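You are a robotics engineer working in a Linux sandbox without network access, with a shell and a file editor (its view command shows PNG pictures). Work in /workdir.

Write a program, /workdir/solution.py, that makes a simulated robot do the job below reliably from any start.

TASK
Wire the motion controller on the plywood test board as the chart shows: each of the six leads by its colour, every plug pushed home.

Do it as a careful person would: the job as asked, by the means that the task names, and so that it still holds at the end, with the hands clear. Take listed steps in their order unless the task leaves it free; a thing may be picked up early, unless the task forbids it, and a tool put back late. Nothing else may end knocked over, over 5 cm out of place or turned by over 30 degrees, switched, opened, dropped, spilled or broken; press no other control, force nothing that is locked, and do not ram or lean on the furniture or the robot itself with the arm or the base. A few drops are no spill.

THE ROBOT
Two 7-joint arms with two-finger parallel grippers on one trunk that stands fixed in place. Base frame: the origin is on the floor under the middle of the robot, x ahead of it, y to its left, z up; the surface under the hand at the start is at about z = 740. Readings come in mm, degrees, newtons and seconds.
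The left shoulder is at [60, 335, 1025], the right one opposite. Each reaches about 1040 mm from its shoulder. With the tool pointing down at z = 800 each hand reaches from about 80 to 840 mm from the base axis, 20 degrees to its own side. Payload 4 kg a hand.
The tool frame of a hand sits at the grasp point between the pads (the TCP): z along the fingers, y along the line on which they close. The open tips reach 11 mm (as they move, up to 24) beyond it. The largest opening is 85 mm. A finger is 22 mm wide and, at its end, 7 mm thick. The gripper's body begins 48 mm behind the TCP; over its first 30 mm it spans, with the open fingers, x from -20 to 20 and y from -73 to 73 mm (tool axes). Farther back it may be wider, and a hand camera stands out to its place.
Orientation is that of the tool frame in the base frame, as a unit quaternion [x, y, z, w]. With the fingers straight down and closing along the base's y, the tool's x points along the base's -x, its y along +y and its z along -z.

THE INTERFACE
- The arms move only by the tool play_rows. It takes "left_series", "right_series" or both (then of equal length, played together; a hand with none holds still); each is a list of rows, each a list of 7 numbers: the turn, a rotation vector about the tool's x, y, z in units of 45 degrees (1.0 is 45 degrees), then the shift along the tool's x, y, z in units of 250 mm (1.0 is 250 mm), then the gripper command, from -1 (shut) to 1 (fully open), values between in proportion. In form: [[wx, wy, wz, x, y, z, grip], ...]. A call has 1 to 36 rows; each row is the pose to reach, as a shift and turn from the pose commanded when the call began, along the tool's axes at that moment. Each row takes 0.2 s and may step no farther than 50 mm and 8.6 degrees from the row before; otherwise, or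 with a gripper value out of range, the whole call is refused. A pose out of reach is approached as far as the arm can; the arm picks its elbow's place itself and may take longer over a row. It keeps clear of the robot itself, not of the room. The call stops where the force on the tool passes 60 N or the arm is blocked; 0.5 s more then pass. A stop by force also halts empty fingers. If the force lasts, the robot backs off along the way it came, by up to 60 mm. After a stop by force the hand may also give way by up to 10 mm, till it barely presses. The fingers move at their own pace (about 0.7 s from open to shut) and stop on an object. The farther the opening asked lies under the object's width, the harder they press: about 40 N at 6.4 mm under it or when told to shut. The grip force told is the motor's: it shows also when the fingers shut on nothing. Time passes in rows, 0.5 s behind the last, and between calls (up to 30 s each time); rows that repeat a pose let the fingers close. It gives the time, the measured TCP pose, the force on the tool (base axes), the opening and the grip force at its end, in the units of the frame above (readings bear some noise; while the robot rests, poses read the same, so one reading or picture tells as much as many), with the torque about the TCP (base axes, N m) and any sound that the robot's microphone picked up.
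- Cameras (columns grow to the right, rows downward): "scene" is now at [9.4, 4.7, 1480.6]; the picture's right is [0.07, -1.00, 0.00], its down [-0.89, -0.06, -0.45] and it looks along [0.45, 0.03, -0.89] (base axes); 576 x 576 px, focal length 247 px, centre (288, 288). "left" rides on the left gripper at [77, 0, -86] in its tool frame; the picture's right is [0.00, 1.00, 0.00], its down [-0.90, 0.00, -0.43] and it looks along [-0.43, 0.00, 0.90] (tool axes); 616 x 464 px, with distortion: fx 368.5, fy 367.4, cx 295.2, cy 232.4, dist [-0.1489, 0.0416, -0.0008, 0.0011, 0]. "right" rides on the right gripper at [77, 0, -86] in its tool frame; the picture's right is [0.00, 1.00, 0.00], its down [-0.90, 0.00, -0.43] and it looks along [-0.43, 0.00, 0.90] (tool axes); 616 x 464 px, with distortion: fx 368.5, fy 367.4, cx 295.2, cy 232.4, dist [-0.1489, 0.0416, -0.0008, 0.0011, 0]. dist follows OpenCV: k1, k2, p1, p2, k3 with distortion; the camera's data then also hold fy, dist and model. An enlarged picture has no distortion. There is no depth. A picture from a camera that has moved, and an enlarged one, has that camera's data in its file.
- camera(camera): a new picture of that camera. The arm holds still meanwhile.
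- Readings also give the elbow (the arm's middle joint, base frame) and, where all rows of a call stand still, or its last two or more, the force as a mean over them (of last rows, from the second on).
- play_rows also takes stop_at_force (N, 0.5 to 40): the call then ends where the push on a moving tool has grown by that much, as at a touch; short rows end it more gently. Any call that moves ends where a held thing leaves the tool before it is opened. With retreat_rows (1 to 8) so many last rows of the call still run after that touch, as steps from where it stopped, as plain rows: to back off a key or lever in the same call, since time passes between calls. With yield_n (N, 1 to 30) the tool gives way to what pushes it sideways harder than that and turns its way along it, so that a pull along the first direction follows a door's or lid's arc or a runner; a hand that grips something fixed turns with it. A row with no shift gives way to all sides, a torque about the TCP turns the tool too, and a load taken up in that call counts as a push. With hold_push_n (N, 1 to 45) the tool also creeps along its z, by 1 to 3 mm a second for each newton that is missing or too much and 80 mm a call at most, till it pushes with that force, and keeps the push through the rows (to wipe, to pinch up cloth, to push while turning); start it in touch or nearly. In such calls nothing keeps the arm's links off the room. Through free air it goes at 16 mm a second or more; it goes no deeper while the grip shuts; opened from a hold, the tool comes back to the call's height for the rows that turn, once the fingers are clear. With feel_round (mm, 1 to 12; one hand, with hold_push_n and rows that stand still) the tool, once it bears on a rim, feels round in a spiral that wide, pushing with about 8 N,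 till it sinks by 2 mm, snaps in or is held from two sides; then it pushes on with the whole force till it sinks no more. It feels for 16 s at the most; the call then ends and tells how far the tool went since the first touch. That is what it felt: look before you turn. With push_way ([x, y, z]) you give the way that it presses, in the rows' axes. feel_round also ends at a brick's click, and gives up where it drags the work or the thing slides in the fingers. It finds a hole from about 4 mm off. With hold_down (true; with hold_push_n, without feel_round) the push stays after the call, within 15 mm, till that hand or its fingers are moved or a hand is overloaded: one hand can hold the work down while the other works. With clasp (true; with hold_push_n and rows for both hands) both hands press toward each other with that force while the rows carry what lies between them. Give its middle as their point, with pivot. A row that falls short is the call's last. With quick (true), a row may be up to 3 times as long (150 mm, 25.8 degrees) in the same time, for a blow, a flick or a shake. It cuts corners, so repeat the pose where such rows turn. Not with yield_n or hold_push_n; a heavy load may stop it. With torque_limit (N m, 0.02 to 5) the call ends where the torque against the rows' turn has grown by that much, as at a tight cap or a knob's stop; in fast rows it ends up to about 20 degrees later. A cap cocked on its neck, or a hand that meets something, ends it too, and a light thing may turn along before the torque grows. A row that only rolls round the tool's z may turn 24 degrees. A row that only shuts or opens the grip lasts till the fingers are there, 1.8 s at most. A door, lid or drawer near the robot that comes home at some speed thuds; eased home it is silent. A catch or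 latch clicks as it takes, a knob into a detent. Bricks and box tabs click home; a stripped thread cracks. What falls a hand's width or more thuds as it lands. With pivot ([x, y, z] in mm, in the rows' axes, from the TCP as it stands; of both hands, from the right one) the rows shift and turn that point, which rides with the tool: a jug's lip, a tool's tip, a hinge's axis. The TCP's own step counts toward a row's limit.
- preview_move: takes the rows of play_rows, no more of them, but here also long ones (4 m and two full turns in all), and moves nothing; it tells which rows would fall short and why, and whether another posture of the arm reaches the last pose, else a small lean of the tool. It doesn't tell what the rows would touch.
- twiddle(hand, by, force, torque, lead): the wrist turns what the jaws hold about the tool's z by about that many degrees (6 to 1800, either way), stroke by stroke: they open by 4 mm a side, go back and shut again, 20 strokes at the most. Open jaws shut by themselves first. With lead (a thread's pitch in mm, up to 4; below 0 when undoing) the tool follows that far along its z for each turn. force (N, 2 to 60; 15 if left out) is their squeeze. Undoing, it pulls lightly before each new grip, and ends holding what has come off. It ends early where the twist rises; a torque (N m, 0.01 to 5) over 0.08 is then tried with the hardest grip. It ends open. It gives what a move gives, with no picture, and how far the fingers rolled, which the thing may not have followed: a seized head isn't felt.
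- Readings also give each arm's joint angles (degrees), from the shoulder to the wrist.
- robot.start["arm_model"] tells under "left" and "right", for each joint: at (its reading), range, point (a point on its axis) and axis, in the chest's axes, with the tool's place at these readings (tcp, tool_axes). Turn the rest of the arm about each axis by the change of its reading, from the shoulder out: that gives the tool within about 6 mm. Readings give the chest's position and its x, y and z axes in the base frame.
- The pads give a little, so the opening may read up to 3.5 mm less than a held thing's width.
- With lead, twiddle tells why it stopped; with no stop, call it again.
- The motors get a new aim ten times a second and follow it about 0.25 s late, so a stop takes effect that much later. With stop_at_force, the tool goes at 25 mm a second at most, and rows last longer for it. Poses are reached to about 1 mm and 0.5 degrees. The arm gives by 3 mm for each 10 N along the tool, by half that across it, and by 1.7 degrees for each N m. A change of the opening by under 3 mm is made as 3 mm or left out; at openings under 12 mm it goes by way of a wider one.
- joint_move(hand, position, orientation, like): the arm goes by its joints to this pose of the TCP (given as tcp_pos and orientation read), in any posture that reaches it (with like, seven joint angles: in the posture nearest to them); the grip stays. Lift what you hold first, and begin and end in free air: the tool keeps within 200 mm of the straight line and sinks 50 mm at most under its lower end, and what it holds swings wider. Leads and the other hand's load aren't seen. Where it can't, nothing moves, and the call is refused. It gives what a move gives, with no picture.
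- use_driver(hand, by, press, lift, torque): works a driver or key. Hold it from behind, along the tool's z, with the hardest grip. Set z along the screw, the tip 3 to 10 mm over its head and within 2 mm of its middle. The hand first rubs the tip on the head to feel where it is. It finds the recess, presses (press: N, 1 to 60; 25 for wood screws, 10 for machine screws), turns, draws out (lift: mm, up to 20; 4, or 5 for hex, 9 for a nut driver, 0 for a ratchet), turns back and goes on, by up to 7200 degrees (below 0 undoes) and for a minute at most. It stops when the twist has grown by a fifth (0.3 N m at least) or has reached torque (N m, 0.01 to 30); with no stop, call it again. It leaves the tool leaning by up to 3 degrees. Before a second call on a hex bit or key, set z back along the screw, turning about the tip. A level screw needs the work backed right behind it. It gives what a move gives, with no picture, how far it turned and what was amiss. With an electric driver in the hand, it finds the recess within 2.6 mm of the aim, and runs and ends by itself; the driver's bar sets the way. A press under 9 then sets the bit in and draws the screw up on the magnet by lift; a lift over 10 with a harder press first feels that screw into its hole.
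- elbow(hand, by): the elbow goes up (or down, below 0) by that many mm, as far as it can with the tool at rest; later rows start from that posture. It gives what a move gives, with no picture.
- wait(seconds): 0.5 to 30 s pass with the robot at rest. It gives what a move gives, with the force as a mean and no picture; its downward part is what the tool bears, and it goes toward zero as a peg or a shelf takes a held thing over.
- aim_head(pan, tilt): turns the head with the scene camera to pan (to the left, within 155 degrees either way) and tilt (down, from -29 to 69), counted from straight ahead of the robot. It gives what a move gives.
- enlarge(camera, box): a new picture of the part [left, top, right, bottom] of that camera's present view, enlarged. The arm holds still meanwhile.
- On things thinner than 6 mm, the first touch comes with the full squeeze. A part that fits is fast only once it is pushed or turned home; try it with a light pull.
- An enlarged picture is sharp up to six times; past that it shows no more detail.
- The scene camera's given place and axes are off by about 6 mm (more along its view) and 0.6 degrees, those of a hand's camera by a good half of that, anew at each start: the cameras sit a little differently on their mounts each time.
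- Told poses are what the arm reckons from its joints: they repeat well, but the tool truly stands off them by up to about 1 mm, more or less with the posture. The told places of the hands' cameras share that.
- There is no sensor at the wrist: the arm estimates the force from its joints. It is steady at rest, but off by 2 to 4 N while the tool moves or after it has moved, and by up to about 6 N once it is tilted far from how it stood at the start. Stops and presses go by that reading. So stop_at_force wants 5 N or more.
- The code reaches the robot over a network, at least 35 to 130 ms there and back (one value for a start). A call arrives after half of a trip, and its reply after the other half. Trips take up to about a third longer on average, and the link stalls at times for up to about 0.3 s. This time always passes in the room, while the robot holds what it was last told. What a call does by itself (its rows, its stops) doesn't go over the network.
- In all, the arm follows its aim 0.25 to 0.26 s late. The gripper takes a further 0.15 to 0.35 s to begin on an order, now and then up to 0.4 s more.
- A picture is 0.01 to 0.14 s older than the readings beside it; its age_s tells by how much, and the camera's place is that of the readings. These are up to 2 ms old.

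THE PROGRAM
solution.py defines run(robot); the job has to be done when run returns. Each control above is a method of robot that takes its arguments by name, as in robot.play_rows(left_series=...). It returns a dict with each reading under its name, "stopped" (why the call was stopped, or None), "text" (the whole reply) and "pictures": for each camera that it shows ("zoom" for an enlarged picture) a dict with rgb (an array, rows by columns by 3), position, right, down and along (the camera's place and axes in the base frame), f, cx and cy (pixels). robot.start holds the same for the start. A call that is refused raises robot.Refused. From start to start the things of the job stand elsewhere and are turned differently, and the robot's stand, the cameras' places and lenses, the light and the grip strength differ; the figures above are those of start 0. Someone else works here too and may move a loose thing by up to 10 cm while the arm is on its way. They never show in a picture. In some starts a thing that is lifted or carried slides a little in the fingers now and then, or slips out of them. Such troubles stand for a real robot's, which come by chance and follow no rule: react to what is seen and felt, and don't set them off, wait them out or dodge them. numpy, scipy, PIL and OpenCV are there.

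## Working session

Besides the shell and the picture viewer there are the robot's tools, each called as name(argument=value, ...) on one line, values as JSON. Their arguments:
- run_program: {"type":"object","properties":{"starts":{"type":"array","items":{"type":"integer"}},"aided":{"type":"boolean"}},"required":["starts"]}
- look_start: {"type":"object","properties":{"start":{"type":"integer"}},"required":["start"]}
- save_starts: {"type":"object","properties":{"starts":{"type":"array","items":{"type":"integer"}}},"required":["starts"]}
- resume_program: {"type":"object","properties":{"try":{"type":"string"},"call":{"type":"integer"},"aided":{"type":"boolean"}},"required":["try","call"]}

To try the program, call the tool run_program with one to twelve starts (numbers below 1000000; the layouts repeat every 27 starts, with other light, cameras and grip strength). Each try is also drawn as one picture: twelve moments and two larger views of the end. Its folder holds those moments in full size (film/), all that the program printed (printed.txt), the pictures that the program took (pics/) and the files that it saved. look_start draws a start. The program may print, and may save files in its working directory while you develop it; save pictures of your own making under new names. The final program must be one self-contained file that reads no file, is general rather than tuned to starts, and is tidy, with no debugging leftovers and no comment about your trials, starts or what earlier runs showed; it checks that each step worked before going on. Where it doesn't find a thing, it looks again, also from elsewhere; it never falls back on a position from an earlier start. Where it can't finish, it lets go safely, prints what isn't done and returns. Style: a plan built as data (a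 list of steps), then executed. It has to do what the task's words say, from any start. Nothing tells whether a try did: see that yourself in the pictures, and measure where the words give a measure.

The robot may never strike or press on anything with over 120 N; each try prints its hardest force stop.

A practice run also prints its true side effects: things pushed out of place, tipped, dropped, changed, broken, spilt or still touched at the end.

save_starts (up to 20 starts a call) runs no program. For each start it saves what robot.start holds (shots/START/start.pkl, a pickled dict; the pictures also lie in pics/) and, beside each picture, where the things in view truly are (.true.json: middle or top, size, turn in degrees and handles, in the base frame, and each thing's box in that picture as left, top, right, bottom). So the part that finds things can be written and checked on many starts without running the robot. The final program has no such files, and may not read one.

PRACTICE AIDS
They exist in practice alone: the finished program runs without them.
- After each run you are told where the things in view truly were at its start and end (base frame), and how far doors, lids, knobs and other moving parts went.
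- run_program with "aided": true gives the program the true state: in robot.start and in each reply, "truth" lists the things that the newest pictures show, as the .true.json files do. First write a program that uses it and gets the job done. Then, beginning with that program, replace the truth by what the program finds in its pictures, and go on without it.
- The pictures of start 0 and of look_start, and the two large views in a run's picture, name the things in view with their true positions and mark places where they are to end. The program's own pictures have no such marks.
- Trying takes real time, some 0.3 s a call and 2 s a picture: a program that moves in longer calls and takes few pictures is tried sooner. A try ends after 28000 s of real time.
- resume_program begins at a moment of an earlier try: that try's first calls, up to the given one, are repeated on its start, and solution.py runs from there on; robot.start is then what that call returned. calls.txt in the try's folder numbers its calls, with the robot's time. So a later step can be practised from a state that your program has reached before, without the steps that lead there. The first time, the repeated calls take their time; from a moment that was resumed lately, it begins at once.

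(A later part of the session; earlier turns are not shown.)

```bash
cd /workdir; cat src/e_job.py | tail -n +421
```

```text
        facing = followed(grasped, (0, 0))
        asides = 55 if self.can_take(taker, facing, 50, 55) else -55, 0
        plugs = self.look_closely(taker, lead, plug, [self.taking_pose(facing, 50, aside) for aside in asides])
        grasped = plugs and squarest(plugs)
        return bool(grasped) and self.close_in(taker, lead, plugs[0], followed(grasped, LOW_TILTS), 50)

    def take_high(self, holder, taker, lead):
        """Hang the plug high up, turn it till the taker can follow its tilt, and take it; tells whether it did."""
        front, yaw = self.over_table([min(self.station[0], 430), 120 * holder.outward[1]], 130), 0.0
        looks = [leaning(taker.outward + math.tan(math.radians(angle)) * AHEAD, 50) for angle in (-20, 12, 45)]
        poses = [(front - axes @ [25, 0, 175], axes) for axes in looks]
        self.withdraw(taker)
        for _ in range(5):
            plug = self.show(holder, taker, lead, upright(front, taker.outward), poses, 260, yaw)
            if plug is None:
                return False
            if plugs := self.look_closely(taker, lead, plug, poses[::-1]):
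                plug, change = self.easiest_turn(holder, taker, plugs, front, yaw)
                grasped = followed(plug, HIGH_TILTS)
                if (not change and np.linalg.norm(plug.place - front) < 40 and self.can_take(taker, grasped, 80)
                        and self.close_in(taker, lead, plug, grasped, 80)):
                    taker.move(taker.place + 90 * taker.outward + 80 * UP, leaning(taker.outward, LEAN), 20)
                    holder.move(axes=self.showing_pose(holder, front, 0.0)[1])
                    self.check_hold()
                    return True
                yaw += change
            taker.move(taker.place - 80 * taker.axes[:, 2], step=25)
        return False

    def easiest_turn(self, holder, taker, plugs, front, yaw):
        """Of a hanging plug's poses, the easiest to take, and by how much the holder has to turn it first."""
        choices = []
        for plug in plugs:
            place, axes = self.taking_pose(followed(plug, HIGH_TILTS))
            exact = wrapped(bearing(taker.outward) - bearing(-axes[:, 2]))
            for change in (0,) if abs(exact) < 14 else (exact, exact - 9, exact + 9):
                poses, strain = holder.route(*self.showing_pose(holder, front, yaw + change), 20)
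                taking = Pose(front + turn(UP * change) @ (place - plug.place), turn(UP * change) @ axes)
                cost = (10 * misfit(plug, HIGH_TILTS) + max(0.0, -tilt_of(plug)[1] - 25) + strain / 50
                        + crowding(poses[-1:], taking) + 10 * bool(change) + abs(change - exact) / 5)
                choices.append((cost, plug, change))
        return min(choices, key=lambda choice: choice[0])[1:]

    def close_in(self, taker, lead, plug, grasped, back):
        """Set the open fingers round a plug, and shut them if it is seen between them; tells whether they hold it."""
        taker.move(*self.taking_pose(grasped, back), step=15)
        outline, shift = plug_outline(self.kind_for(taker, lead)), np.zeros(3)
        for _ in range(2):
            taker.move(*self.taking_pose(Pose(grasped.place + shift, grasped.axes)), step=15)
            picture = taker.look(centre_of(plug), 70)
            seen = search_plug([(picture, picture.likeness(lead.colour))], outline, plug, [np.zeros(3)],
                               grid((20, 0.5), (20, 0.5)) @ picture.axes[:, :2].T, 1.0)
            if np.linalg.norm(seen.place - plug.place - shift) < 2.5:
                nose = plug.axes[:, 2] @ taker.axes
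                return self.take_for_pushing(taker, lead, math.degrees(math.atan2(nose[0], nose[2])))
            shift = seen.place - plug.place
            if np.linalg.norm(shift) > 7:
                break
        return False

    # ---- plugging in

    def pushing_pose(self, arm, lead, front):
        """The tool's pose that has its plug upright and square to the socket, with its front at a place."""
        yaw = 30 if arm is self.cell.left and lead.kind is not BLOCK else 0       # keeps the camera off the motors
        axes = leaning(turn(UP * yaw) @ self.board.axes @ arm.side, arm.held.lean if arm.held else LEAN)
        return front - axes @ GRASPED_FRONT, axes

    def carry_to(self, lead, fronts):
        self.cell.move({arm: self.pushing_pose(arm, lead, front) for arm, front in fronts.items()}, 30)
        self.check_hold()

    def carry_both(self, lead, front):
        """Bring the front of the device's plug to a place, with the other plug trailing."""
        trailing = self.over_table(front + TRAILING, max(front[2] - self.table_z, TRAILING_HEIGHT))
        self.carry_to(lead, {self.cell.left: front, self.cell.right: trailing})

    def carry_to_station(self, lead):
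        """Bring both plugs to one height, with the cord kept stretched away from the grippers' backs."""
        left, right = self.arms
        slope, middle = unit(left.front - right.front)[2], self.station + [20, 0, 200]
        if abs(slope) > 0.5:
            for angle, span in ((math.copysign(45, slope), 265), (0, 250)):
                half = turn(AHEAD * angle) @ LEFT * span / 2
                self.carry_to(lead, {left: middle + half, right: middle - half})
        self.carry_both(lead, self.station + [90, 50, CARRYING_HEIGHT])

    def carry_to_device(self, lead):
        socket = self.socket(lead.device).place
        self.carry_both(lead, self.over_table(socket, CARRYING_HEIGHT))
        self.carry_both(lead, socket + (lead.kind.nose + 45) * UP)

    def carry_to_controller(self, lead):
        """Take the left hand away, and bring the other plug round the front, where no cords stand."""
        self.withdraw(self.cell.left)
        self.carry_to(lead, {self.cell.right: self.socket(lead.controller).place + [-65, 0, lead.kind.nose + 45]})

    def aim(self, arm, lead, shift):
        """Set a plug's nose just over its socket, and shift it along the pads.

        The socket is fixed by two pictures from different heights.  Where cords hide it from all sides, the survey serves.
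        """
        socket, pictures = self.socket(self.socket_for(arm, lead)), []
        for count, (aside, height) in enumerate(((0, 45), (0, 16), (15, 30), (-15, 30))):
            if pictures and count >= 2:
                break
            self.carry_to(lead, {arm: socket.place + (lead.kind.nose + height) * UP + aside * arm.axes[:, 1]})
            picture = arm.look(socket.place, 50)
            seen, support = fit_socket([*pictures, picture], socket, lead.kind.hole)
            if support > 0.62 and np.linalg.norm(seen.place - socket.place) < 6:
                socket, pictures = seen, [*pictures, picture]
        front = socket.place + (lead.kind.nose + 4) * UP + shift * level(arm.axes[:, 0])
        arm.held.in_socket = True
        touched = arm.move(*self.pushing_pose(arm, lead, front), step=2, stop_at_force=8)['stopped']
        self.check_hold()
        if touched:
            arm.held.fit = False
            raise Setback(f'the plug has slid out too far in the {arm.hand} hand')
        return socket

    def press(self, arm, poses, force, **options):
        """Play poses while pressing straight down, and return what the robot tells of it."""
        reply = self.cell.play({arm: poses}, hold_push_n=force, push_way=(arm.axes.T @ -UP).tolist(), **options)
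        arm.take_measured_pose()
        return reply['text']

    def push_home(self, arm, lead, socket):
        """Feel a plug into its socket and push it, rocking it if it binds; tells whether it has snapped home."""
        told = self.press(arm, [(arm.place, arm.axes)] * 3, PUSH, feel_round=5)
        for rock in (7, 13):
            off = arm.front - socket.place
            if 'snap' in told or off[2] > lead.kind.nose - 2.5 or np.linalg.norm(off[:2]) > 12:
                break
            angles = np.interp(np.arange(35), [1, 8, 10, 24, 26, 33], [0, rock, rock, -rock, -rock, 0])
            rocking = [(arm.place, arm.axes @ turn(LEFT * angle)) for angle in angles]
            told = self.press(arm, rocking, PUSH, pivot=GRASPED_FRONT.tolist())
            told += self.press(arm, [(arm.place, arm.axes)] * 8, 2)
        return 'snap' in told

    def plug_in(self, lead, hand):
        """Push a plug home and let it go.  Its place along the pads is the least sure, so the search runs that way."""
        arm = getattr(self.cell, hand)
        for shift in (0, 4.5, -4.5):
            socket = self.aim(arm, lead, shift)
            if self.push_home(arm, lead, socket):
                self.seated.add(self.socket_for(arm, lead))
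                self.back_out(arm)
                return
            self.unplug(arm)
        arm.held.fit = False
        raise Setback(f'the {lead.colour} plug does not go into {self.socket_for(arm, lead)}')

    def unplug(self, arm):
        arm.move(arm.place + 40 * UP, step=5)
        arm.held.in_socket = False

    def inspect(self, lead):
        """Look whether a lead's plugs are still in their sockets."""
        arm, names = self.cell.right, sorted({lead.controller, lead.device} & self.seated - self.checked)
        if not names:
            return
        between = np.mean([self.socket(name).place for name in names], axis=0)
        place, axes = np.array([self.board.place[0] - 85, between[1], self.table_z + 175]), leaning(arm.side, LEAN)
        arm.opening = OPEN
        if abs(arm.place[0] - place[0]) < 30 and arm.is_at(place, axes, 300, 10):
            arm.move(place, axes)
        else:
            self.travel(arm, place, axes)
        for name in names:
            socket = self.socket(name)
            if is_empty(arm.look(socket.place + 10 * UP, 70), socket, lead):
                self.seated.remove(name)
            self.checked.add(name)
        if not self.seated.issuperset(names):
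            raise Setback(f'the {lead.colour} lead has come out again')

    # ---- setbacks

    def check_hold(self):
        """Notice whatever has left the fingers, or has slid so far that they hold only its sleeve."""
        news = []
        for arm in self.arms:
            if arm.held and arm.width < 1.2:
                arm.held = None
                news.append(f'the lead has slipped from the {arm.hand} hand')
            elif arm.held and arm.held.fit and arm.width < 10:
                arm.held.fit = False
                news.append(f'the plug has slid in the {arm.hand} hand')
        if news:
            raise Setback(' and '.join(news))

    def gather(self, lead):
        """Undo what an earlier attempt has left: empty hands go away, and the lead comes back to the station."""
        self.checked.clear()
        with suppress(Setback):
            self.check_hold()
        for arm in self.arms:
            if not arm.held:
                self.withdraw(arm)
            elif arm.held.in_socket:
                self.unplug(arm)
        for arm in self.arms:
            if self.socket_for(arm, lead) in self.seated:
                self.take_out(arm, lead)
        holders = [arm for arm in self.arms if arm.held]
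        if len(holders) == 1:
            self.lift(holders[0])
        elif holders and self.cell.left.place[0] > self.station[0] + 120:
            self.cell.move({arm: (self.over_table(arm.place, CARRYING_HEIGHT + 30), arm.axes) for arm in holders}, 30)
            self.carry_to_station(lead)

    def take_out(self, arm, lead):
        """Take a plug out of its socket again."""
        name, other = self.socket_for(arm, lead), self.cell.other(arm)
        front = self.socket(name).place
        if other.held:
            self.carry_to(lead, {other: self.over_table(other.place - 65 * AHEAD, TRAILING_HEIGHT)})
            self.carry_to(lead, {other: self.over_table(front + TRAILING, TRAILING_HEIGHT)})
        place, axes = self.pushing_pose(arm, lead, front)
        arm.opening = 30
        self.travel(arm, place - 100 * axes[:, 2], axes)
        arm.move(place, axes, step=5, stop_at_force=10)
        self.seated.remove(name)
        if not self.take_for_pushing(arm, lead):
            raise Setback(f'the fingers find no plug in {name}')
        self.unplug(arm)

    def put_down(self, holder):
        """Lay a lead that hangs from one hand stretched out on the bare table in front of the board."""
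        self.withdraw(self.cell.other(holder))
        self.lift(holder)
        line, tipping = self.station - 30 * AHEAD, turn(np.cross(holder.outward, UP) * 45)
        holder.go(*self.showing_pose(holder, line - 150 * holder.outward + HANGING_HEIGHT * UP), 25)
        holder.move(line + 190 * holder.outward + 55 * UP, tipping @ holder.held.axes, 20)
        self.withdraw(holder)

    def give_up(self, lead):
        """Leave a lead on the table and the hands empty."""
        self.gather(lead)
        if all(arm.held for arm in self.arms):
            self.hand_over(*sorted(self.arms, key=lambda arm: arm.held.fit))
        for arm in self.arms:
            if arm.held:
                self.put_down(arm)


# ---------------------------------------------------------------- the plan

# The steps of a stage are taken in their order; after a setback, the stage is taken again from its first step.
Stage = namedtuple('Stage', 'name lead steps')
ATTEMPTS = 6

SETTING_UP = Stage('finding the board', None, [('find_board',), ('calibrate', 'left'), ('calibrate', 'right'), ('survey',)])
WIRING = [Stage(f'the {lead.colour} lead from {lead.controller} to {lead.device}', lead,
                [('gather', lead), ('pick_up', lead), ('take_other_end', lead), ('take_other_end', lead),
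                 ('carry_to_station', lead), ('carry_to_device', lead), ('plug_in', lead, 'left'),
                 ('carry_to_controller', lead), ('plug_in', lead, 'right'), ('inspect', lead)]) for lead in CHART]
CHECKING = Stage('checking the leads', None, [('inspect', lead) for lead in reversed(CHART)])
CLEARING = Stage('clearing the hands', None, [('park',)])

PLAN = [SETTING_UP, *WIRING, CHECKING, *WIRING, CHECKING, *WIRING, CLEARING]


def carry_out(job, stage):
    """Take the steps of a stage, as often as it needs; tells whether they were done."""
    for _ in range(ATTEMPTS):
        if stage.lead and job.is_wired(stage.lead):
            return True
        try:
            for step, *arguments in stage.steps:
                getattr(job, step)(*arguments)
            return True
        except Setback as setback:
            print(f'Setback with {stage.name}: {setback}.')
    return False


def run(robot):
    job = Job(robot)
    for stage in PLAN:
        if not carry_out(job, stage):
            if stage is SETTING_UP:
                break
            if stage.lead:
                carry_out(job, stage._replace(steps=[('give_up', stage.lead)]))
    for stage in WIRING:
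        if not job.is_wired(stage.lead):
            print(f'Not done: {stage.name}.')
```

```bash
cd /workdir; cat src/c_picture.py src/d_things.py
```

```text
# ---------------------------------------------------------------- pictures

# Tints are log(R/G) and log(B/G) less those of the table, which cancels shadows and colour casts.
TINTS = {'table': (0.0, 0.0), 'neutral': (0.21, -0.21), 'plywood': (0.33, -0.5), 'teal': (-0.18, -0.24),
         'red': (1.3, -0.35), 'green': (-0.42, -0.66), 'blue': (-0.28, 0.4), 'yellow': (0.41, -1.2)}


class Picture:
    """A camera's picture together with the camera's place."""

    def __init__(self, data, shift=np.zeros(3), table_colour=None):
        self.rgb = cv2.GaussianBlur(np.asarray(data['rgb'], np.float32), (0, 0), 0.8)
        self.size = self.rgb.shape[1::-1]
        self.place = np.array(data['position'], float) + shift
        self.axes = np.column_stack([data['right'], data['down'], data['along']]).astype(float)
        self.focal = np.array([data['f'], data.get('fy', data['f'])], float)
        self.centre = np.array([data['cx'], data['cy']], float)
        self.lens = np.array(data.get('dist', np.zeros(5)), float)
        self.table_colour = table_colour

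    def scale(self, points):
        """Pixels per mm at the depth of the points."""
        return self.focal[0] / np.maximum((points - self.place) @ self.axes[:, 2], 1.0)

    def project(self, points):
        seen = (points - self.place) @ self.axes
        flat = seen[..., :2] / np.maximum(seen[..., 2:], 1.0)
        r2 = np.minimum((flat ** 2).sum(-1, keepdims=True), 2.0)
        return flat * (1 + self.lens[0] * r2 + self.lens[1] * r2 ** 2) * self.focal + self.centre

    def shows(self, points, margin=3):
        pixels = self.project(points)
        return np.all((pixels > margin) & (pixels < np.array(self.size) - 1 - margin), axis=-1)

    def sample(self, image, points):
        """The values that an image of this view has at a two-dimensional array of points."""
        pixels = self.project(points).astype(np.float32)
        return cv2.remap(image, pixels, None, cv2.INTER_LINEAR, borderMode=cv2.BORDER_REPLICATE)

    def colour_at(self, points):
        """The typical log colour at the points, taken from the bluer half of them."""
        colours = np.log(self.sample(self.rgb, points)[self.shows(points)] + 3)
        blueness = colours[:, 2] - colours[:, 0]
        return np.median(colours[blueness >= np.percentile(blueness, 30)], axis=0)

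    def differs_from(self, other):
        """Whether something has moved between two pictures of the same view."""
        change = cv2.GaussianBlur(self.rgb - other.rgb * (self.rgb.mean() / other.rgb.mean()), (0, 0), 1.5)
        return np.count_nonzero(np.abs(change).max(2) > 12) > 150

    def darkness(self):
        return -np.log(self.rgb.mean(2) + 5) / 0.6

    def likeness(self, colour):
        """For each pixel, from 0 to 1, how surely it has the named colour."""
        logs = np.log(cv2.GaussianBlur(self.rgb, (0, 0), 0.8) + 3) - self.table_colour
        tint, bright = logs[..., [0, 2]] - logs[..., [1]], logs.mean(2)

        def likelier(own, other):
            step = np.subtract(own, other)
            return ((tint - other) @ step / (step @ step) - 0.3) / 0.4

        name = 'neutral' if colour in ('white', 'black') else colour
        tests = {other: likelier(TINTS[name], TINTS[other]) for other in TINTS if other != name}
        if name != colour:                    # told apart by the brightness of the table round about
            table = self.likeness('table') * np.clip((bright + 0.9) / 0.3, 0, 1)
            bright = bright - cv2.blur(bright * table, (61, 61)) / (cv2.blur(table, (61, 61)) + 0.01)
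            tests['opposite'] = 1 + (bright if colour == 'white' else -bright) / 0.3
        if colour == 'white':                 # both mirror the table with their flanks
            tests['table'] += 0.2
        elif colour == 'black':
            tests['table'] = np.maximum(tests['table'], (-bright - 0.4) / 0.3)
            tests.update({other: likelier(np.divide(TINTS[name], 2), TINTS[other]) for other in ('teal', 'blue')})
        return np.clip(np.min(list(tests.values()), axis=0), 0, 1).astype(np.float32)


# A shape is known by its outline in a view: points on it, their outward directions and their tangents.
Outline = namedtuple('Outline', 'points outward along')
Pose = namedtuple('Pose', 'place axes')


def joined(outlines):
    return Outline(*map(np.vstack, zip(*outlines)))


def rigid(own):
    """The outline, for any view and pose, of a shape whose edges are fixed in it."""
    return lambda picture, pose: Outline(pose.place + own.points @ pose.axes.T, own.outward @ pose.axes.T,
                                         own.along @ pose.axes.T)


def straight_edge(start, end, outward, spacing=1.5):
    count = max(1, round(np.linalg.norm(end - start) / spacing))
    points = start + (end - start) * ((np.arange(count) + 0.5) / count)[:, None]
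    return Outline(points, np.tile(unit(outward), (count, 1)), np.tile(unit(end - start), (count, 1)))


def grid(*spans):
    """All combinations of offsets, each given as (reach, step)."""
    steps = [np.arange(-round(reach / step), round(reach / step) + 1) * step for reach, step in spans]
    return np.stack(np.meshgrid(*steps, indexing='ij'), -1).reshape(-1, len(spans))


def contrast(picture, like, outline, shifts, inside=1.5, outside=1.5):
    """For each shift of an outline, how much more `like` there is just inside it than just outside."""
    scores = []
    for some in np.array_split(shifts, 1 + len(shifts) // 4000):
        points = outline.points + some[:, None]
        step = (picture.sample(like, points - inside * outline.outward)
                - picture.sample(like, points + outside * outline.outward))
        scores.append(np.clip(step, -1, 1).mean(1))
    return np.concatenate(scores)


def find_edges(picture, like, outline, reach):
    """Where the picture's edge lies outward of each outline point, and how clear that edge is."""
    pixel = 1 / np.median(picture.scale(outline.points))
    step = pixel / 2
    gate = round(max(0.3, 1.5 * pixel) / step)
    offsets = np.arange(-round(reach / step) - gate - 2, round(reach / step) + gate + 3) * step
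    points = outline.points[:, None] + offsets[:, None] * outline.outward[:, None]
    colours, likes = picture.sample(picture.rgb, points), picture.sample(like, points)
    slope = np.linalg.norm(np.gradient(colours, axis=1), axis=2)[:, gate:-gate]
    clear = np.clip(likes[:, :-2 * gate] - likes[:, 2 * gate:], 0, 1)
    rows, best = np.arange(len(slope)), 1 + (np.sqrt(slope) * clear)[:, 1:-1].argmax(1)
    for _ in range(2):
        best = np.clip(best - 1 + np.argmax([slope[rows, best + k] for k in (-1, 0, 1)], axis=0), 1, slope.shape[1] - 2)
    before, top, after = (slope[rows, best + k] for k in (-1, 0, 1))
    between = np.clip((after - before) / np.maximum(2 * (2 * top - before - after), 1e-6), -0.5, 0.5)
    return offsets[gate + best] + between * step, clear[rows, best] * picture.shows(outline.points), pixel


def fit_outline(views, outline_of, pose, leeway, reaches=(2.5, 1.5, 0.8, 0.5)):
    """Move a pose till the shape's outline lies on the edges of the views.

    `leeway` is how far the pose may be off along and about its own axes.
    Returns the pose and the share of the outline that has found an edge.
    """
    first, stiffness = pose, np.diag(1 / np.r_[leeway[:3], np.radians(leeway[3:])] ** 2)
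    for reach in reaches:
        rows, gaps, clear, noise = [], [], [], []
        for picture, like in views:
            outline = outline_of(picture, pose)
            offset, clarity, pixel = find_edges(picture, like, outline, reach)
            normal = np.cross(outline.points - picture.place, outline.along)
            normal /= np.linalg.norm(normal, axis=1, keepdims=True)
            rows.append(np.hstack([normal @ first.axes, np.cross(outline.points - pose.place, normal) @ first.axes]))
            gaps.append(offset * (normal * outline.outward).sum(1))
            clear.append(np.clip((clarity - 0.15) / 0.35, 0, 1))
            noise.append(np.full(len(offset), max(0.1, 0.7 * pixel)))
        rows, gaps, clear, noise = np.vstack(rows), *map(np.concatenate, (gaps, clear, noise))
        moved = np.r_[(pose.place - first.place) @ first.axes, np.radians(turn_vector(first.axes.T @ pose.axes))]
        change = np.zeros(6)
        for tolerance in (reach, reach / 2, reach / 4, reach / 6, reach / 8):
            weight = clear / (1 + ((gaps - rows @ change) / np.maximum(noise, tolerance)) ** 2) ** 2 / (2 * noise) ** 2
            change = np.linalg.solve((rows.T * weight) @ rows + stiffness, (rows.T * weight) @ gaps - stiffness @ moved)
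        pose = Pose(pose.place + first.axes @ change[:3], turn(first.axes @ np.degrees(change[3:])) @ pose.axes)
    return pose, float(np.mean((clear > 0.3) & (np.abs(gaps - rows @ change) < 2.5 * noise)))


# ---------------------------------------------------------------- the things and how they are found

# A plug's pose lies in the front face of its body: x across its width, y across its height, z along its nose.
# Its body is a box with rounded bevels: on the long edges, and how far in and how far back at the ends.
PlugKind = namedtuple('PlugKind', 'width height length bevels rounding nose hole')
BLOCK = PlugKind(width=14.0, height=15.0, length=26.5, bevels=(0.75, 1.7, 0.8), rounding=0.6, nose=13.0, hole=(9.1, 13.1))
JACK = PlugKind(width=12.0, height=13.0, length=25.3, bevels=(2.0, 1.0, 2.15), rounding=1.3, nose=14.0, hole=(4.5,))
BARREL = JACK._replace(nose=10.0, hole=(6.6,))
BODY_LENGTH, SLEEVE_LENGTH = 26.0, 9.0

# The board's pose lies in the middle of the controller's row of sockets.
SOCKETS = {'X': (0, 105, 0), 'Y': (0, 63, 0), 'Z': (0, 21, 0),
           'LIMIT': (0, -21, 0), 'PROBE': (0, -63, 0), 'POWER': (0, -105, 0),
           'Z MOTOR': (110, 146, 30), 'X MOTOR': (110, 88, 30), 'Y MOTOR': (110, 30, 30),
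           'SUPPLY': (104, -32, 6), 'SENSOR': (108, -92, -2), 'PLATE': (104, -148, -8)}
BOARD_HEIGHT = 42.0         # of the controller's top over the table
BOARD_MIDDLE, BOARD_HALF_SIZE = np.array([60, 0]), np.array([105, 178])

# The chart, in the order in which the left hand always leans over sockets that are still empty.
Lead = namedtuple('Lead', 'colour kind controller device')
CHART = [Lead('white', JACK, 'PROBE', 'PLATE'),
         Lead('yellow', JACK, 'LIMIT', 'SENSOR'),
         Lead('black', BARREL, 'POWER', 'SUPPLY'),
         Lead('green', BLOCK, 'Y', 'Y MOTOR'),
         Lead('red', BLOCK, 'X', 'X MOTOR'),
         Lead('blue', BLOCK, 'Z', 'Z MOTOR')]

FINGER_TIP, FINGER_HALF_WIDTH = 23.6, 11.0


def plug_outline(kind):
    """The outline of a plug's body and of the sleeve behind it."""
    (edge, inset, back), signs = kind.bevels, grid(*[(1, 1)] * 3)
    signs, half = signs[np.all(signs != 0, axis=1)], np.array([kind.width, kind.height, kind.length]) / 2 - kind.rounding
    cuts = [edge, 0, back], [0, edge, back], [edge + 0.6 * inset, inset, 0], [inset, edge + 0.6 * inset, 0]
    core = np.vstack([signs * (half - cut) for cut in cuts]) - [0, 0, BODY_LENGTH / 2]

    def outline(picture, pose):
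        corners = pose.place + core @ pose.axes.T
        middle, nose = corners.mean(0), pose.axes[:, 2]
        ring = cv2.convexHull(picture.project(corners).astype(np.float32), returnPoints=False)[:, 0]
        edges = []
        for start, end in zip(corners[ring], corners[np.roll(ring, -1)]):
            outward = unit(np.cross(start - picture.place, end - start))
            outward *= np.sign(outward @ (start - middle))
            edges.append(straight_edge(start + kind.rounding * outward, end + kind.rounding * outward, outward))
        body = joined(edges)
        side = unit(np.cross(middle - picture.place, nose))
        backward = np.cross(unit(middle - picture.place), side)
        bare = (np.abs((body.points - middle) @ side) > 4.8) | (body.outward @ backward < 0.3)
        end = pose.place - nose * (BODY_LENGTH + SLEEVE_LENGTH)
        sleeve = [straight_edge(end + s * 2.75, end + s * 3.3 + nose * 4.5, s) for s in (side, -side)]
        return joined([Outline(*(part[bare] for part in body)), *sleeve])
    return outline


def socket_outline(sockets):
    """The outline of the holes of sockets, each given as its place in the pose's axes and its size."""
    parts = []
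    for place, hole in sockets:
        if len(hole) == 2:
            for out, along in ((AHEAD, LEFT), (-AHEAD, LEFT), (LEFT, AHEAD), (-LEFT, AHEAD)):
                middle, half = place + out * np.r_[hole, 0] / 2, along * (np.r_[hole, 0] / 2 - 0.6)
                parts.append(straight_edge(middle - half, middle + half, out))
        else:
            out = turn(np.arange(0, 360, 15)[:, None] * UP) @ AHEAD
            parts.append(Outline(place + out * hole[0] / 2, out, np.cross(UP, out)))
    return rigid(joined(parts))


def finger_outline(opening):
    """The outline of the fingertips as their own hand's camera sees them."""
    x, tip, parts = FINGER_HALF_WIDTH, FINGER_TIP, []
    for s in (-1, 1):
        inner = s * opening / 2
        for start, end, out in (((x - 0.6, inner + s, tip - 2.2), (x - 0.6, inner + 7 * s, tip - 2.2), (0.87, 0, 0.5)),
                                ((x - 5, inner, tip), (5 - x, inner, tip), (0, -s, 0)),
                                ((-x, inner, tip - 5), (-x, inner, tip - 25), (0, -s, 0))):
            parts.append(straight_edge(np.array(start), np.array(end), out, 0.5 if out[0] else 1.0))
    return rigid(joined(parts))


def fit_fingers(picture, tool, opening):
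    """The pose at which a hand's camera sees its own fingertips, and how well they fit."""
    like, outline = picture.darkness() + 0.8 * picture.likeness('neutral'), finger_outline(opening)
    shifts = grid((10, 1), (9, 0.75), (16, 1.5)) @ tool.axes.T
    best = shifts[contrast(picture, like, outline(picture, tool), shifts, 0.8, 0.8).argmax()]
    return fit_outline([(picture, like)], outline, Pose(tool.place + best, tool.axes), [20] * 3 + [0.01] * 3,
                       (1.2, 1.0, 0.8, 0.5))


def spot_board(picture, table_z):
    """The board's rough pose from the teal controller with plywood around it, and how sure that is."""
    x, y = np.meshgrid(np.arange(300, 900, 2.0), np.arange(-400, 500, 2.0), indexing='ij')
    points = np.dstack([x, y, np.full_like(x, table_z + BOARD_HEIGHT)])
    teal, wood = np.zeros((2, 81, 181), np.float32)
    teal[25:56, 30:151] = 1
    wood[57:66, 15:166] = wood[20:56, 12:26] = wood[20:56, 155:169] = 1
    score = sum(cv2.filter2D(picture.sample(picture.likeness(colour), points), -1, mask / mask.sum())
                for colour, mask in (('teal', teal), ('plywood', wood))) / 2
    return Pose(points.reshape(-1, 3)[score.argmax()], np.eye(3)), float(score.max())


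def fit_board(pictures, board):
    """The board's pose from the holes of all its sockets, and how well they fit."""
    outline = socket_outline([(np.array(SOCKETS[name], float), lead.kind.hole)
                              for lead in CHART for name in (lead.controller, lead.device)])
    views = [(picture, picture.darkness()) for picture in pictures]
    for span, yaws in (((30, 2.0), (0,)), ((4, 1.0), np.arange(-3, 3.1, 0.75))):
        shifts, trials = grid(span, span, (6, 3)), []
        for yaw in yaws:
            axes = turn(UP * yaw) @ board.axes
            few = Outline(*(part[::3] for part in outline(None, Pose(board.place, axes))))
            score = sum(contrast(picture, like, few, shifts, 2.0, span[1]) for picture, like in views)
            trials.append((score.max(), Pose(board.place + shifts[score.argmax()], axes)))
        board = max(trials, key=lambda trial: trial[0])[1]
    return fit_outline(views, outline, board, [10, 10, 10, 0.01, 0.01, 3], (2.0, 1.5, 1.0, 1.0))


def fit_socket(pictures, socket, hole):
    """A socket's pose from close pictures, near where it is expected, and how well it fits."""
    outline, trials = socket_outline([(np.zeros(3), hole)]), []
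    shifts = grid((9, 0.4), (9, 0.4), (4 * (len(pictures) > 1), 1))
    for sign in (1, -1):                      # a hole is dark unless it mirrors a lamp
        views = [(picture, sign * picture.darkness()) for picture in pictures]
        score = sum(contrast(picture, cv2.GaussianBlur(like, (0, 0), 0.2 * picture.scale(socket.place)),
                             outline(picture, socket), shifts, 0.8, 0.35) for picture, like in views)
        trials.append((score.max() * (1 if sign > 0 else 0.6), views, shifts[score.argmax()]))
    _, views, shift = max(trials, key=lambda trial: trial[0])
    leeway = [5, 5, 3 if len(pictures) > 1 else 0.01, 0.01, 0.01, 0.5]
    return fit_outline(views, outline, Pose(socket.place + shift, socket.axes), leeway, (0.8, 0.5, 0.4))


def is_empty(picture, socket, lead):
    """Whether a picture shows a socket's open hole within its metal rim."""
    seen, support = fit_socket([picture], socket, lead.kind.hole)
    rim = socket_outline([(np.zeros(3), lead.kind.hole)])(picture, seen)
    hole, metal = picture.sample(picture.darkness(), rim.points + np.multiply.outer([-1.0, 0.35], rim.outward))
    return support > 0.7 and np.percentile(np.abs(hole - metal), 25) > 0.8 and np.linalg.norm(seen.place - socket.place) < 4


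def lying(centre, yaw):
    """The pose of a plug that lies with its body's centre at a place."""
    nose = turn(UP * yaw) @ AHEAD
    return Pose(centre + nose * BODY_LENGTH / 2, np.column_stack([np.cross(UP, nose), UP, nose]))


def upright(front, side):
    """The pose of a plug with its nose down and its x toward a side."""
    return Pose(front, leaning(side))


def rolled(plug, angle):
    """A plug's pose turned about its nose."""
    return Pose(plug.place, plug.axes @ turn(UP * angle))


def flanks(plug):
    """A plug's pose with each of its flanks in turn as its x."""
    return [rolled(plug, angle) for angle in (0, 90, 180, 270)]


def roll_of(plug, side):
    """By how much a hanging plug's x is turned away from a side."""
    return wrapped(tilt_and_yaw(plug.axes)[1] - bearing(side))


def tilt_of(plug):
    """A hanging plug's tilt about its own axes: sideways, in pitch, and none about its nose."""
    return tilt_and_yaw(plug.axes)[0] @ plug.axes


def followed(plug, limits):
    """A hanging plug's pose with no more tilt than a hand may follow."""
    tilt = tilt_of(plug)
    return Pose(plug.place, plug.axes @ turn(-tilt) @ turn(np.clip(tilt, *limits)))


def misfit(plug, limits):
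    """By how much a hanging plug is tilted farther than the hand follows and the grasp makes up for."""
    tilt = tilt_of(plug)
    return np.linalg.norm(tilt - np.clip(tilt, *np.add(limits, [(-8, -12, -1), (8, 8, 1)])))


def centre_of(plug):
    return plug.place - plug.axes[:, 2] * BODY_LENGTH / 2


def spot_plugs(picture, lead, table_z, allowed):
    """The plugs of a lead that lie on the table where `allowed` holds, with their scores, best first."""
    like, table = picture.likeness(lead.colour), picture.likeness('table')
    x, y = np.meshgrid(np.arange(150, 1100, 1.5), np.arange(-750, 850, 1.5), indexing='ij')
    points = np.dstack([x, y, np.full_like(x, table_z + lead.kind.height / 2)])
    flat = picture.sample(like, points) * picture.shows(points) * allowed(points)
    near = cv2.dilate(flat, np.ones((7, 7)))
    blob = cv2.GaussianBlur(flat, (0, 0), 3) - cv2.blur(flat, (31, 31))
    blob *= cv2.blur(picture.sample(table, points), (31, 31)) > 0.3
    outline, shifts, found = plug_outline(lead.kind), grid((7.5, 1.5), (7.5, 1.5), (0, 1)), []
    for _ in range(8):
        row, column = np.unravel_index(blob.argmax(), blob.shape)
        if blob[row, column] < 0.25:
            break
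        cv2.circle(blob, (int(column), int(row)), 8, 0, -1)
        trials = []
        for yaw in range(0, 360, 12):
            pose = lying(points[row, column], yaw)
            score = contrast(picture, like, outline(picture, pose), shifts, 2.0, 2.0)
            place = pose.place + shifts[score.argmax()]
            probes = (place + np.outer([-42, -48, -54, 22, 28, 34], pose.axes[:, 2]) - points[0, 0])[:, :2] / 1.5
            cord = near[tuple(np.clip(np.round(probes), 0, np.array(near.shape) - 1).astype(int).T)]
            trials.append((score.max() + 0.15 * (cord[:3].mean() - cord[3:].mean() - 1), Pose(place, pose.axes)))
        score, pose = max(trials, key=lambda trial: trial[0])
        inside = centre_of(pose) + grid((3, 1.5), (0, 1), (9, 1.5)) @ pose.axes.T
        found.append((score * min(1.0, picture.sample(like, inside[None]).mean() / 0.8), pose))
    kept = []
    for score, pose in sorted(found, key=lambda trial: -trial[0]):
        if score > 0.4 and all(np.linalg.norm(centre_of(pose) - centre_of(other)) > 11 for _, other in kept):
            kept.append((score, pose))
    kept = [(score + 0.2 * any(side_by_side(pose, other) for _, other in kept), pose) for score, pose in kept]
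    return sorted((trial for trial in kept if trial[0] > 0.6), key=lambda trial: -trial[0])[:2]


def side_by_side(plug, other):
    """Whether two plugs lie so close that the flanks between them do not show."""
    across, _, along = np.abs((centre_of(other) - centre_of(plug)) @ plug.axes)
    return 10 < across < 23 and along < 15 and abs(plug.axes[:, 2] @ other.axes[:, 2]) > 0.8


def turned(plug, vector):
    """A plug's pose turned about its body's centre."""
    axes = turn(vector) @ plug.axes
    return Pose(centre_of(plug) + axes[:, 2] * BODY_LENGTH / 2, axes)


def search_plug(views, outline, plug, turns, shifts, gap):
    """Of all the turns and shifts of a plug, the one that the views bear out best."""
    trials = [turned(plug, vector) for vector in turns]
    scores = np.array([sum(contrast(picture, like, outline(picture, trial), shifts, gap, gap) for picture, like in views)
                       for trial in trials])
    trial, shift = np.unravel_index(scores.argmax(), scores.shape)
    return Pose(trials[trial].place + shifts[shift], trials[trial].axes)


def spot_hanging(views, kind, expected, reach):
    """The pose of a plug that hangs within reach of an expected one, and how well it fits the views."""
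    shifts, votes = grid(*[(reach, 2.5)] * 3), 1.0
    points = (centre_of(expected) + shifts).reshape(round(len(shifts) ** (1 / 3)), -1, 3)
    for picture, like in views:
        narrow, wide = (cv2.GaussianBlur(like, (0, 0), mm * picture.scale(expected.place)) for mm in (3.5, 12))
        votes = np.minimum(votes, (picture.sample(narrow - wide, points) * picture.shows(points)).ravel())
    tilts, fits = [tilt for tilt in grid((75, 15), (75, 15), (0, 1)) if np.linalg.norm(tilt) < 80], []
    while len(fits) < 3 and not any(support > 0.8 for _, support in fits):
        shift = shifts[votes.argmax()]
        votes[np.linalg.norm(shifts - shift, axis=1) < 25] = -1
        plug = search_plug(views, plug_outline(kind), Pose(expected.place + shift, expected.axes), tilts,
                           grid(*[(8, 2)] * 3), 1.5)
        fits.append(fit_plug(views, kind, plug))
    return max(fits, key=lambda fit: fit[1])


def fit_plug(views, kind, plug):
    """A plug's pose near an expected one, at any roll, and how well it fits."""
    outline, fits = plug_outline(kind), []
    for roll in range(-90, 90, 15):
        trial = search_plug(views, outline, plug, [plug.axes[:, 2] * roll], grid(*[(4, 1)] * 3), 1.0)
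        fits.append(fit_outline(views, outline, trial, [9, 9, 9, 15, 15, 15], (3, 3, 2, 1.2, 0.8, 0.5)))
    return max(fits, key=lambda fit: fit[1])
```

```bash
cd /workdir; cat dev/debug.py; cat dev/lg.sh; ls runs | tail -20
```

```text
# ======== development wrapper
import sys, pickle, time, traceback, functools
DEBUG_PICTURES = True
MAX_SETBACKS = 8
DROPS = 2
HIGH_EVERY = 3
LOOK_AT_EMPTY = False
np.set_printoptions(precision=1, suppress=True, linewidth=220)
LOG = open('log.txt', 'w'); CTX = {'n': 0, 'job': None, 'tag': '', 'truth': []}
def log(*a):
    j = CTX['job']; print('%6.1f' % (j.cell.readings['time_s'] if j else 0), *a, file=LOG); LOG.flush()
def short(v):
    if isinstance(v, Arm): return v.hand
    if isinstance(v, Lead): return v.colour
    if isinstance(v, Pose): return f'<{v.place} z{np.round(v.axes[:,2]*57.3,0)} x{np.round(v.axes[:,0]*57.3,0)}>'
    if isinstance(v, Picture): return f'pic{getattr(v,"n","")}'
    if isinstance(v, Grasp): return f'Grasp({v.merit:.2f} {v.place} {v.opening} {v.behind} {v.drag})'
    if isinstance(v, PlugKind): return f'K{v.width}'
    if isinstance(v, (list, tuple)): return '[' + ' '.join(short(x) for x in v[:4]) + ']'
    if isinstance(v, float): return '%.2f' % v
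    if callable(v): return ''
    return str(v).replace('\n', '')
_look = Cell.look
def look(self, camera, at=None, field=None, shift=np.zeros(3)):
    p = _look(self, camera, at, field, shift); CTX['n'] += 1; p.n = CTX['n']
    d = dict(p.__dict__); d['rgb'] = np.round(d['rgb']).astype('u1'); d['tag'] = CTX['tag']; d['truth'] = CTX['truth']
    if camera != 'scene':
        a = getattr(self, camera); d['tool'] = a.measured; d['width'] = a.width
    pickle.dump(d, open(f'p{p.n:03d}_{camera}.pkl', 'wb'))
    return p
Cell.look = look
_call = Cell.call
def call(self, tool, **k):
    r = _call(self, tool, **k)
    t = r.get('truth')
    if t: CTX['truth'] = t['things'] if isinstance(t, dict) else t
    extra = [l[:150] for l in r['text'].split('\n') if l and not l.startswith(('left', 'right', 'chest', 'head', 'time', 'stops so far'))]
    if tool == 'joint_move' and not CTX['tag'].startswith(('find_', 'withdraw')): log('      ! joint_move', k['hand'], np.array(k['position']))
    if extra or 'hold_push_n' in k: log('      !', tool, {a: b for a, b in k.items() if 'series' not in a and a != 'push_way'}, extra)
    return r
Cell.call = call
def truth_of(colour):
    return [(np.array(t['centre']), t.get('yaw'), t.get('tilt')) for t in CTX['truth'] if t['name'] == colour + ' plug']
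def traced(f, show_args=True):
    @functools.wraps(f)
    def g(*a, **k):
        r = f(*a, **k)
        if f.__name__ in ('fit_plug', 'spot_hanging'):
            if f.__name__ == 'fit_plug' and sys._getframe(1).f_code.co_name == 'spot_hanging': return r
            ns = [v[0].n for v in a[0]]; tilt, yaw = tilt_and_yaw(r[0].axes)
            log('   ', f.__name__, ns, 'q %.2f' % r[1], 'd', r[0].place - a[2].place, 'tilt', tilt[:2], '%.0f' % np.linalg.norm(tilt), 'yaw %.0f' % yaw,
                *[f'ERR {r[0].place - 10.7 * r[0].axes[:, 2] - c} yaw {y} tilt {t}' for c, y, t in truth_of(CTX['colour']) if c[2] < 900])
            pickle.dump(dict(pics=ns, colour=CTX['colour'], kind=tuple(a[1]), expected=tuple(a[2]), args=a[3:], result=tuple(r[0]), q=r[1]), open(f'f{ns[-1]:03d}_plug.pkl', 'wb'))
        elif f.__name__ == 'fit_socket':
            log('    fit_socket', short(a[0]), r[0].place, 'd', r[0].place - a[1].place, 'q %.2f' % r[1])
            pickle.dump(dict(pics=[p.n for p in a[0]], expected=tuple(a[1]), hole=a[2], result=tuple(r[0]), q=r[1]), open(f'f{a[0][-1].n:03d}_socket.pkl', 'wb'))
        else: log('   ', f.__name__, short(a[0]), '->', short(r))
        return r
    return g
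for _n in ('fit_plug', 'spot_hanging', 'fit_socket', 'spot_plugs', 'fit_board', 'spot_board', 'nose_is_broad'):
    if _n in globals(): globals()[_n] = traced(globals()[_n])
def state(job):
    return ' '.join(f'| {x.hand[0]} {np.round(x.measured[0]).astype(int)} w{x.width} F{np.round(x.reading("ft_force")).astype(int)} q{np.round(x.reading("joint angles")).astype(int)}'.replace('  ', ' ').replace('  ', ' ').replace('[ ', '[') for x in job.arms)
def step_traced(name):
    f = getattr(Job, name)
    def g(self, *a, **k):
        CTX['job'] = self; CTX['tag'] = name + ' ' + ' '.join(short(x) for x in a if isinstance(x, (Arm, Lead, str)))
        CTX['colour'] = ([x.colour for x in a if isinstance(x, Lead)] or [CTX.get('colour')])[0]
        log('>', CTX['tag'], *[short(x) for x in a if isinstance(x, Grasp) and name == 'feel_down'])
        try: r = f(self, *a, **k)
        except Setback as e:
            if not hasattr(e, 'told'): e.told = 1; log('  SETBACK in', name, e, state(self))
            raise
        if name in DETAIL:
            log('  <', name, short(r), state(self))
        return r
    setattr(Job, name, g)
DETAIL = ('easiest_turn', 'close_in', 'feel_down', 'pick_up', 'take_for_pushing', 'hand_over', 'plug_in')
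def in_hand(job, arm, colour, why):
    place, axes = arm.measured; P = Pose(arm.front, axes @ turn(LEFT * arm.held.lean))
    p = arm.look(P.place - 6 * P.axes[:, 2], 60)
    for c, yaw, tilt in truth_of(colour):
        if np.linalg.norm(c - place) < 60:
            log('    INHAND', why, arm.hand, colour, f'pic{p.n}', 'w', arm.width, 'true centre off (plug axes)', (c - (P.place - 10.7 * P.axes[:, 2])) @ P.axes, 'lean %.0f' % arm.held.lean, 'yaw', yaw, 'tilt', tilt)
def snapshot(job, why, field=620):
    CTX['tag'] = why
    p = job.cell.look('scene', job.board.place + [-20, 0, 60], field); log('    SNAP', why, f'pic{p.n}')
def after(name, hook):
    f = getattr(Job, name)
    @functools.wraps(f)
    def g(self, *a, **k):
        r = f(self, *a, **k); hook(self, *a); return r
    setattr(Job, name, g)
if DEBUG_PICTURES:
    after('take_for_pushing', lambda j, arm, lead, *a: arm.held and in_hand(j, arm, lead.colour, 'taken'))
    after('aim', lambda j, arm, lead, *a: in_hand(j, arm, lead.colour, 'aimed'))
    after('hand_over', lambda j, *a: snapshot(j, 'handed'))
    after('park', lambda j: j.board and j.seated and snapshot(j, 'parked', 400))
for _n in [n for n in vars(Job) if callable(vars(Job)[n]) and n in DETAIL + ('find_board', 'calibrate', 'survey', 'find_lead', 'best_grasp', 'carry_to_station', 'carry_to_controller', 'take_out', 'unplug', 'gather', 'inspect', 'give_up', 'take_low', 'take_high', 'easiest_turn', 'close_in', 'aim', 'put_down', 'withdraw')]:
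    step_traced(_n)
_differs = Picture.differs_from
def differs(self, other):
    change = cv2.GaussianBlur(self.rgb - other.rgb * (self.rgb.mean() / other.rgb.mean()), (0, 0), 1.5)
    log('    moved px', np.count_nonzero(np.abs(change).max(2) > 12), f'pic{self.n}'); return _differs(self, other)
Picture.differs_from = differs
_play = Cell.play
def play(self, series, **k):
    r = _play(self, series, **k)
    held = [a for a in series if a.held and not a.held.in_socket and a.opening == SHUT and a.place[2] > 830]
    if DROPS and held and not k and not r['stopped']:
        if 'rng' not in CTX:
            CTX['rng'] = np.random.default_rng(int(abs(sum(self.robot.start['left_tcp_pos'])) * 10) + SEED); CTX['plays'] = 0
            CTX['drops'] = set(CTX['rng'].integers(1, 130, DROPS).tolist())
        CTX['plays'] += 1
        if CTX['plays'] in CTX['drops']:
            a = held[CTX['rng'].integers(len(held))]; log('  TEST DROP', a.hand, np.round(a.place))
            a.opening = 22; _play(self, {a: [(a.place, a.axes)] * 4}); a.opening = SHUT; _play(self, {a: [(a.place, a.axes)] * 2})
            raise Setback('test drop')
    return r
SEED = 0
Cell.play = play
def look_at_empty(job):
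    for lead in CHART:
        job.seated = {lead.controller, lead.device}
        with suppress(Setback): Job_inspect(job, lead)
    job.seated = set()
Job_inspect = Job.inspect.__closure__[0].cell_contents
if LOOK_AT_EMPTY: after('survey', look_at_empty)
_take_low = Job.take_low
def take_low(self, holder, taker, lead):
    CTX['takes'] = CTX.get('takes', 0) + 1
    if HIGH_EVERY and (CTX['takes'] + int(abs(sum(self.cell.robot.start['left_tcp_pos'])) * 10)) % HIGH_EVERY == 0: log('  TEST HIGH'); return False
    return _take_low(self, holder, taker, lead)
Job.take_low = take_low
class Abort(Exception): pass
_print = print
def print(*a, **k):
    _print(*a, **k)
    if str(a[0]).startswith('Setback with') and 'file' not in k:
        CTX['setbacks'] = CTX.get('setbacks', 0) + 1
        if DEBUG_PICTURES: snapshot(CTX['job'], 'setback', 800)
        if CTX['setbacks'] > MAX_SETBACKS: raise Abort()
_run = run
def run(robot):
    if 'experiment' in globals(): experiment(robot)
    try: _run(robot)
    except Abort: print('ABORTED'); log('ABORTED')
    except Exception: log(traceback.format_exc()); print('CRASH', traceback.format_exc()[-300:])
    log('END')
#!/bin/bash
# usage: lg.sh run_dir from to [width]
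awk -v a=$2 -v b=$3 '{t=$1; sub(/>.*/,"",t)} t+0>=a && t+0<=b' $1/log.txt | grep -v "^ *[0-9.]* > \(withdraw\|calibrate\|find_\|best_\|aim\|survey\|take_for\|plug_in\|carry\|inspect\)\|fit_socket\|spot_board\|fit_board\|SNAP [hp]\|< pick_up\|< plug_in\|< take_for\|moved px\|nose_is_broad.*True\|push 2}\|stop_at_force" | sed "s/true centre off (plug axes)//; s/'stopped in row 3.*//; s/! play_rows {'hold_push_n': /push /; s/tool went since the first touch//; s/  */ /g; s/\(< feel_down [^ ]*\).*/\1/; s/ x\[[^]]*\]//g; s/\(0\.[0-9][0-9]\)[0-9]* </\1 </g" | cut -c1-${4:-200}
018_start5
018_start6
018_start7
018_start8
018_start9
019_start8
020_start10
020_start11
020_start14
020_start15
020_start20
020_start22
020_start24
020_start25
020_start26
020_start9
021_start10
021_start14
021_start26
021_start9
```

```bash
cd /workdir; dev/lg.sh runs/021_start14 600 900 260 | grep -v "INHAND\|spot_plugs\|SNAP\|> close_in\|> easiest\|> feel\|> gather" | sed 's/ F\[[^]]*\]//g' | head -70
```

```text
 610.9 < hand_over None | l [410 155 986] w50.0 q[-36 20 -51 111 -18 51 -91] | r [399 -25 1099] w13.0 q[40 23 -40 87 53 92 100]
 610.9 > take_low right left black
 622.4 spot_hanging [97, 98] q 1.00 d [ -3.5 -6.4 -11. ] tilt [-0.9 0.2] 1 yaw 95
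 627.2 fit_plug [99, 100] q 0.95 d [-0. 0. -0.1] tilt [2.3 1.4] 3 yaw 91
 632.6 < close_in True | l [406 30 807] w11.9 q[-6 45 -39 119 -23 12 -89] | r [399 -24 1099] w13.0 q[40 23 -40 87 53 92 100]
 640.6 TEST DROP right [315. -25. 998.]
 642.2 ! play_rows {} ['heard: thud']
 643.8 SETBACK in carry_to_station test drop | l [494 87 998] w11.9 q[-19 19 -42 110 -21 30 -122] | r [315 -25 998] w0.0 q[38 13 -44 117 52 60 69]
 655.5 > pick_up black
 655.5 TEST HIGH
 655.5 > take_high left right black
 678.0 spot_hanging [105, 106, 107] q 0.68 d [-26.7 33. 11. ] tilt [-21.1 -33.6] 40 yaw -1
 689.5 fit_plug [108, 109, 110] q 0.60 d [ 0.3 -3.1 2. ] tilt [-29.2 -35.5] 46 yaw 67
 689.5 < easiest_turn [<[384.4 149.9 881. ] z[ 32. -26. -40.]> 167.46] | l [410 181 1183] w11.9 q[-8 14 -43 69 9 101 -122] | r [369 9 999] w85.3 q[27 8 1 133 -92 32 -56]
 711.1 spot_hanging [112, 113, 114] q 0.93 d [-1.3 4.3 2.4] tilt [37. 27.7] 46 yaw -143
 718.4 fit_plug [115, 116, 117] q 0.57 d [-0.4 -0.2 0. ] tilt [36. 28.7] 46 yaw -140
 718.4 < easiest_turn [<[409. 124.1 870.4] z[-26. 32. -40.]> 0] | l [378 98 1173] w11.9 q[-10 32 -90 69 34 108 34] | r [369 9 998] w85.3 q[27 8 0 133 -92 32 -56]
 725.6 < close_in True | l [378 98 1173] w11.9 q[-10 32 -90 69 34 108 34] | r [411 98 890] w13.3 q[27 38 -1 121 -107 46 -84]
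 747.3 ! play_rows {} ['stopped in row 21 (right hand): the arm was blocked; the commanded pose is now the measured one']
 747.3 SETBACK in carry_to_station stopped in row 21 (right hand): the arm was blocked; the commanded pose is now the measured one | l [392 107 1044] w11.9 q[-14 1 -26 117 -38 50 -107] | r [450 -30 894] w13.3 q[57 26 3 118 64 31 67]
 747.3 > pick_up black
 749.9 ! play_rows {} ['stopped in row 7 (left hand): the arm was blocked; the commanded pose is now the measured one']
 749.9 SETBACK in carry_to_station stopped in row 7 (left hand): the arm was blocked; the commanded pose is now the measured one | l [394 108 1045] w11.9 q[-14 1 -26 116 -38 50 -107] | r [453 -21 894] w13.3 q[58 26 5 120 71 26 60]
 749.9 > pick_up black
 752.8 ! play_rows {} ['stopped in row 8 (right hand): the arm was blocked; the commanded pose is now the measured one']
 752.8 SETBACK in carry_to_station stopped in row 8 (right hand): the arm was blocked; the commanded pose is now the measured one | l [395 109 1045] w11.9 q[-13 1 -25 116 -38 50 -107] | r [454 -21 894] w13.3 q[59 26 6 120 73 26 58]
 752.8 > pick_up black
 755.6 ! play_rows {} ['stopped in row 8 (right hand): the arm was blocked; the commanded pose is now the measured one']
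 755.6 SETBACK in carry_to_station stopped in row 8 (right hand): the arm was blocked; the commanded pose is now the measured one | l [395 109 1046] w11.9 q[-13 1 -25 116 -38 50 -107] | r [452 -21 895] w13.3 q[58 26 5 120 72 27 58]
 755.6 > pick_up black
 758.4 ! play_rows {} ['stopped in row 8 (right hand): the arm was blocked; the commanded pose is now the measured one']
 758.4 SETBACK in carry_to_station stopped in row 8 (right hand): the arm was blocked; the commanded pose is now the measured one | l [396 109 1046] w11.9 q[-13 1 -24 116 -38 50 -107] | r [453 -21 895] w13.3 q[58 26 4 120 72 27 60]
 758.4 > give_up black
 758.4 > hand_over left right
 761.1 ! play_rows {} ['stopped in row 10 (left hand): the held thing left the tool; the commanded pose is now the measured one']
 761.1 SETBACK in hand_over stopped in row 10 (left hand): the held thing left the tool; the commanded pose is now the measured one | l [414 138 1090] w0.0 q[-5 10 -27 91 -9 75 -112] | r [416 -86 867] w13.3 q[63 32 1 120 64 46 71]
 761.1 ABORTED
 761.1 END
```

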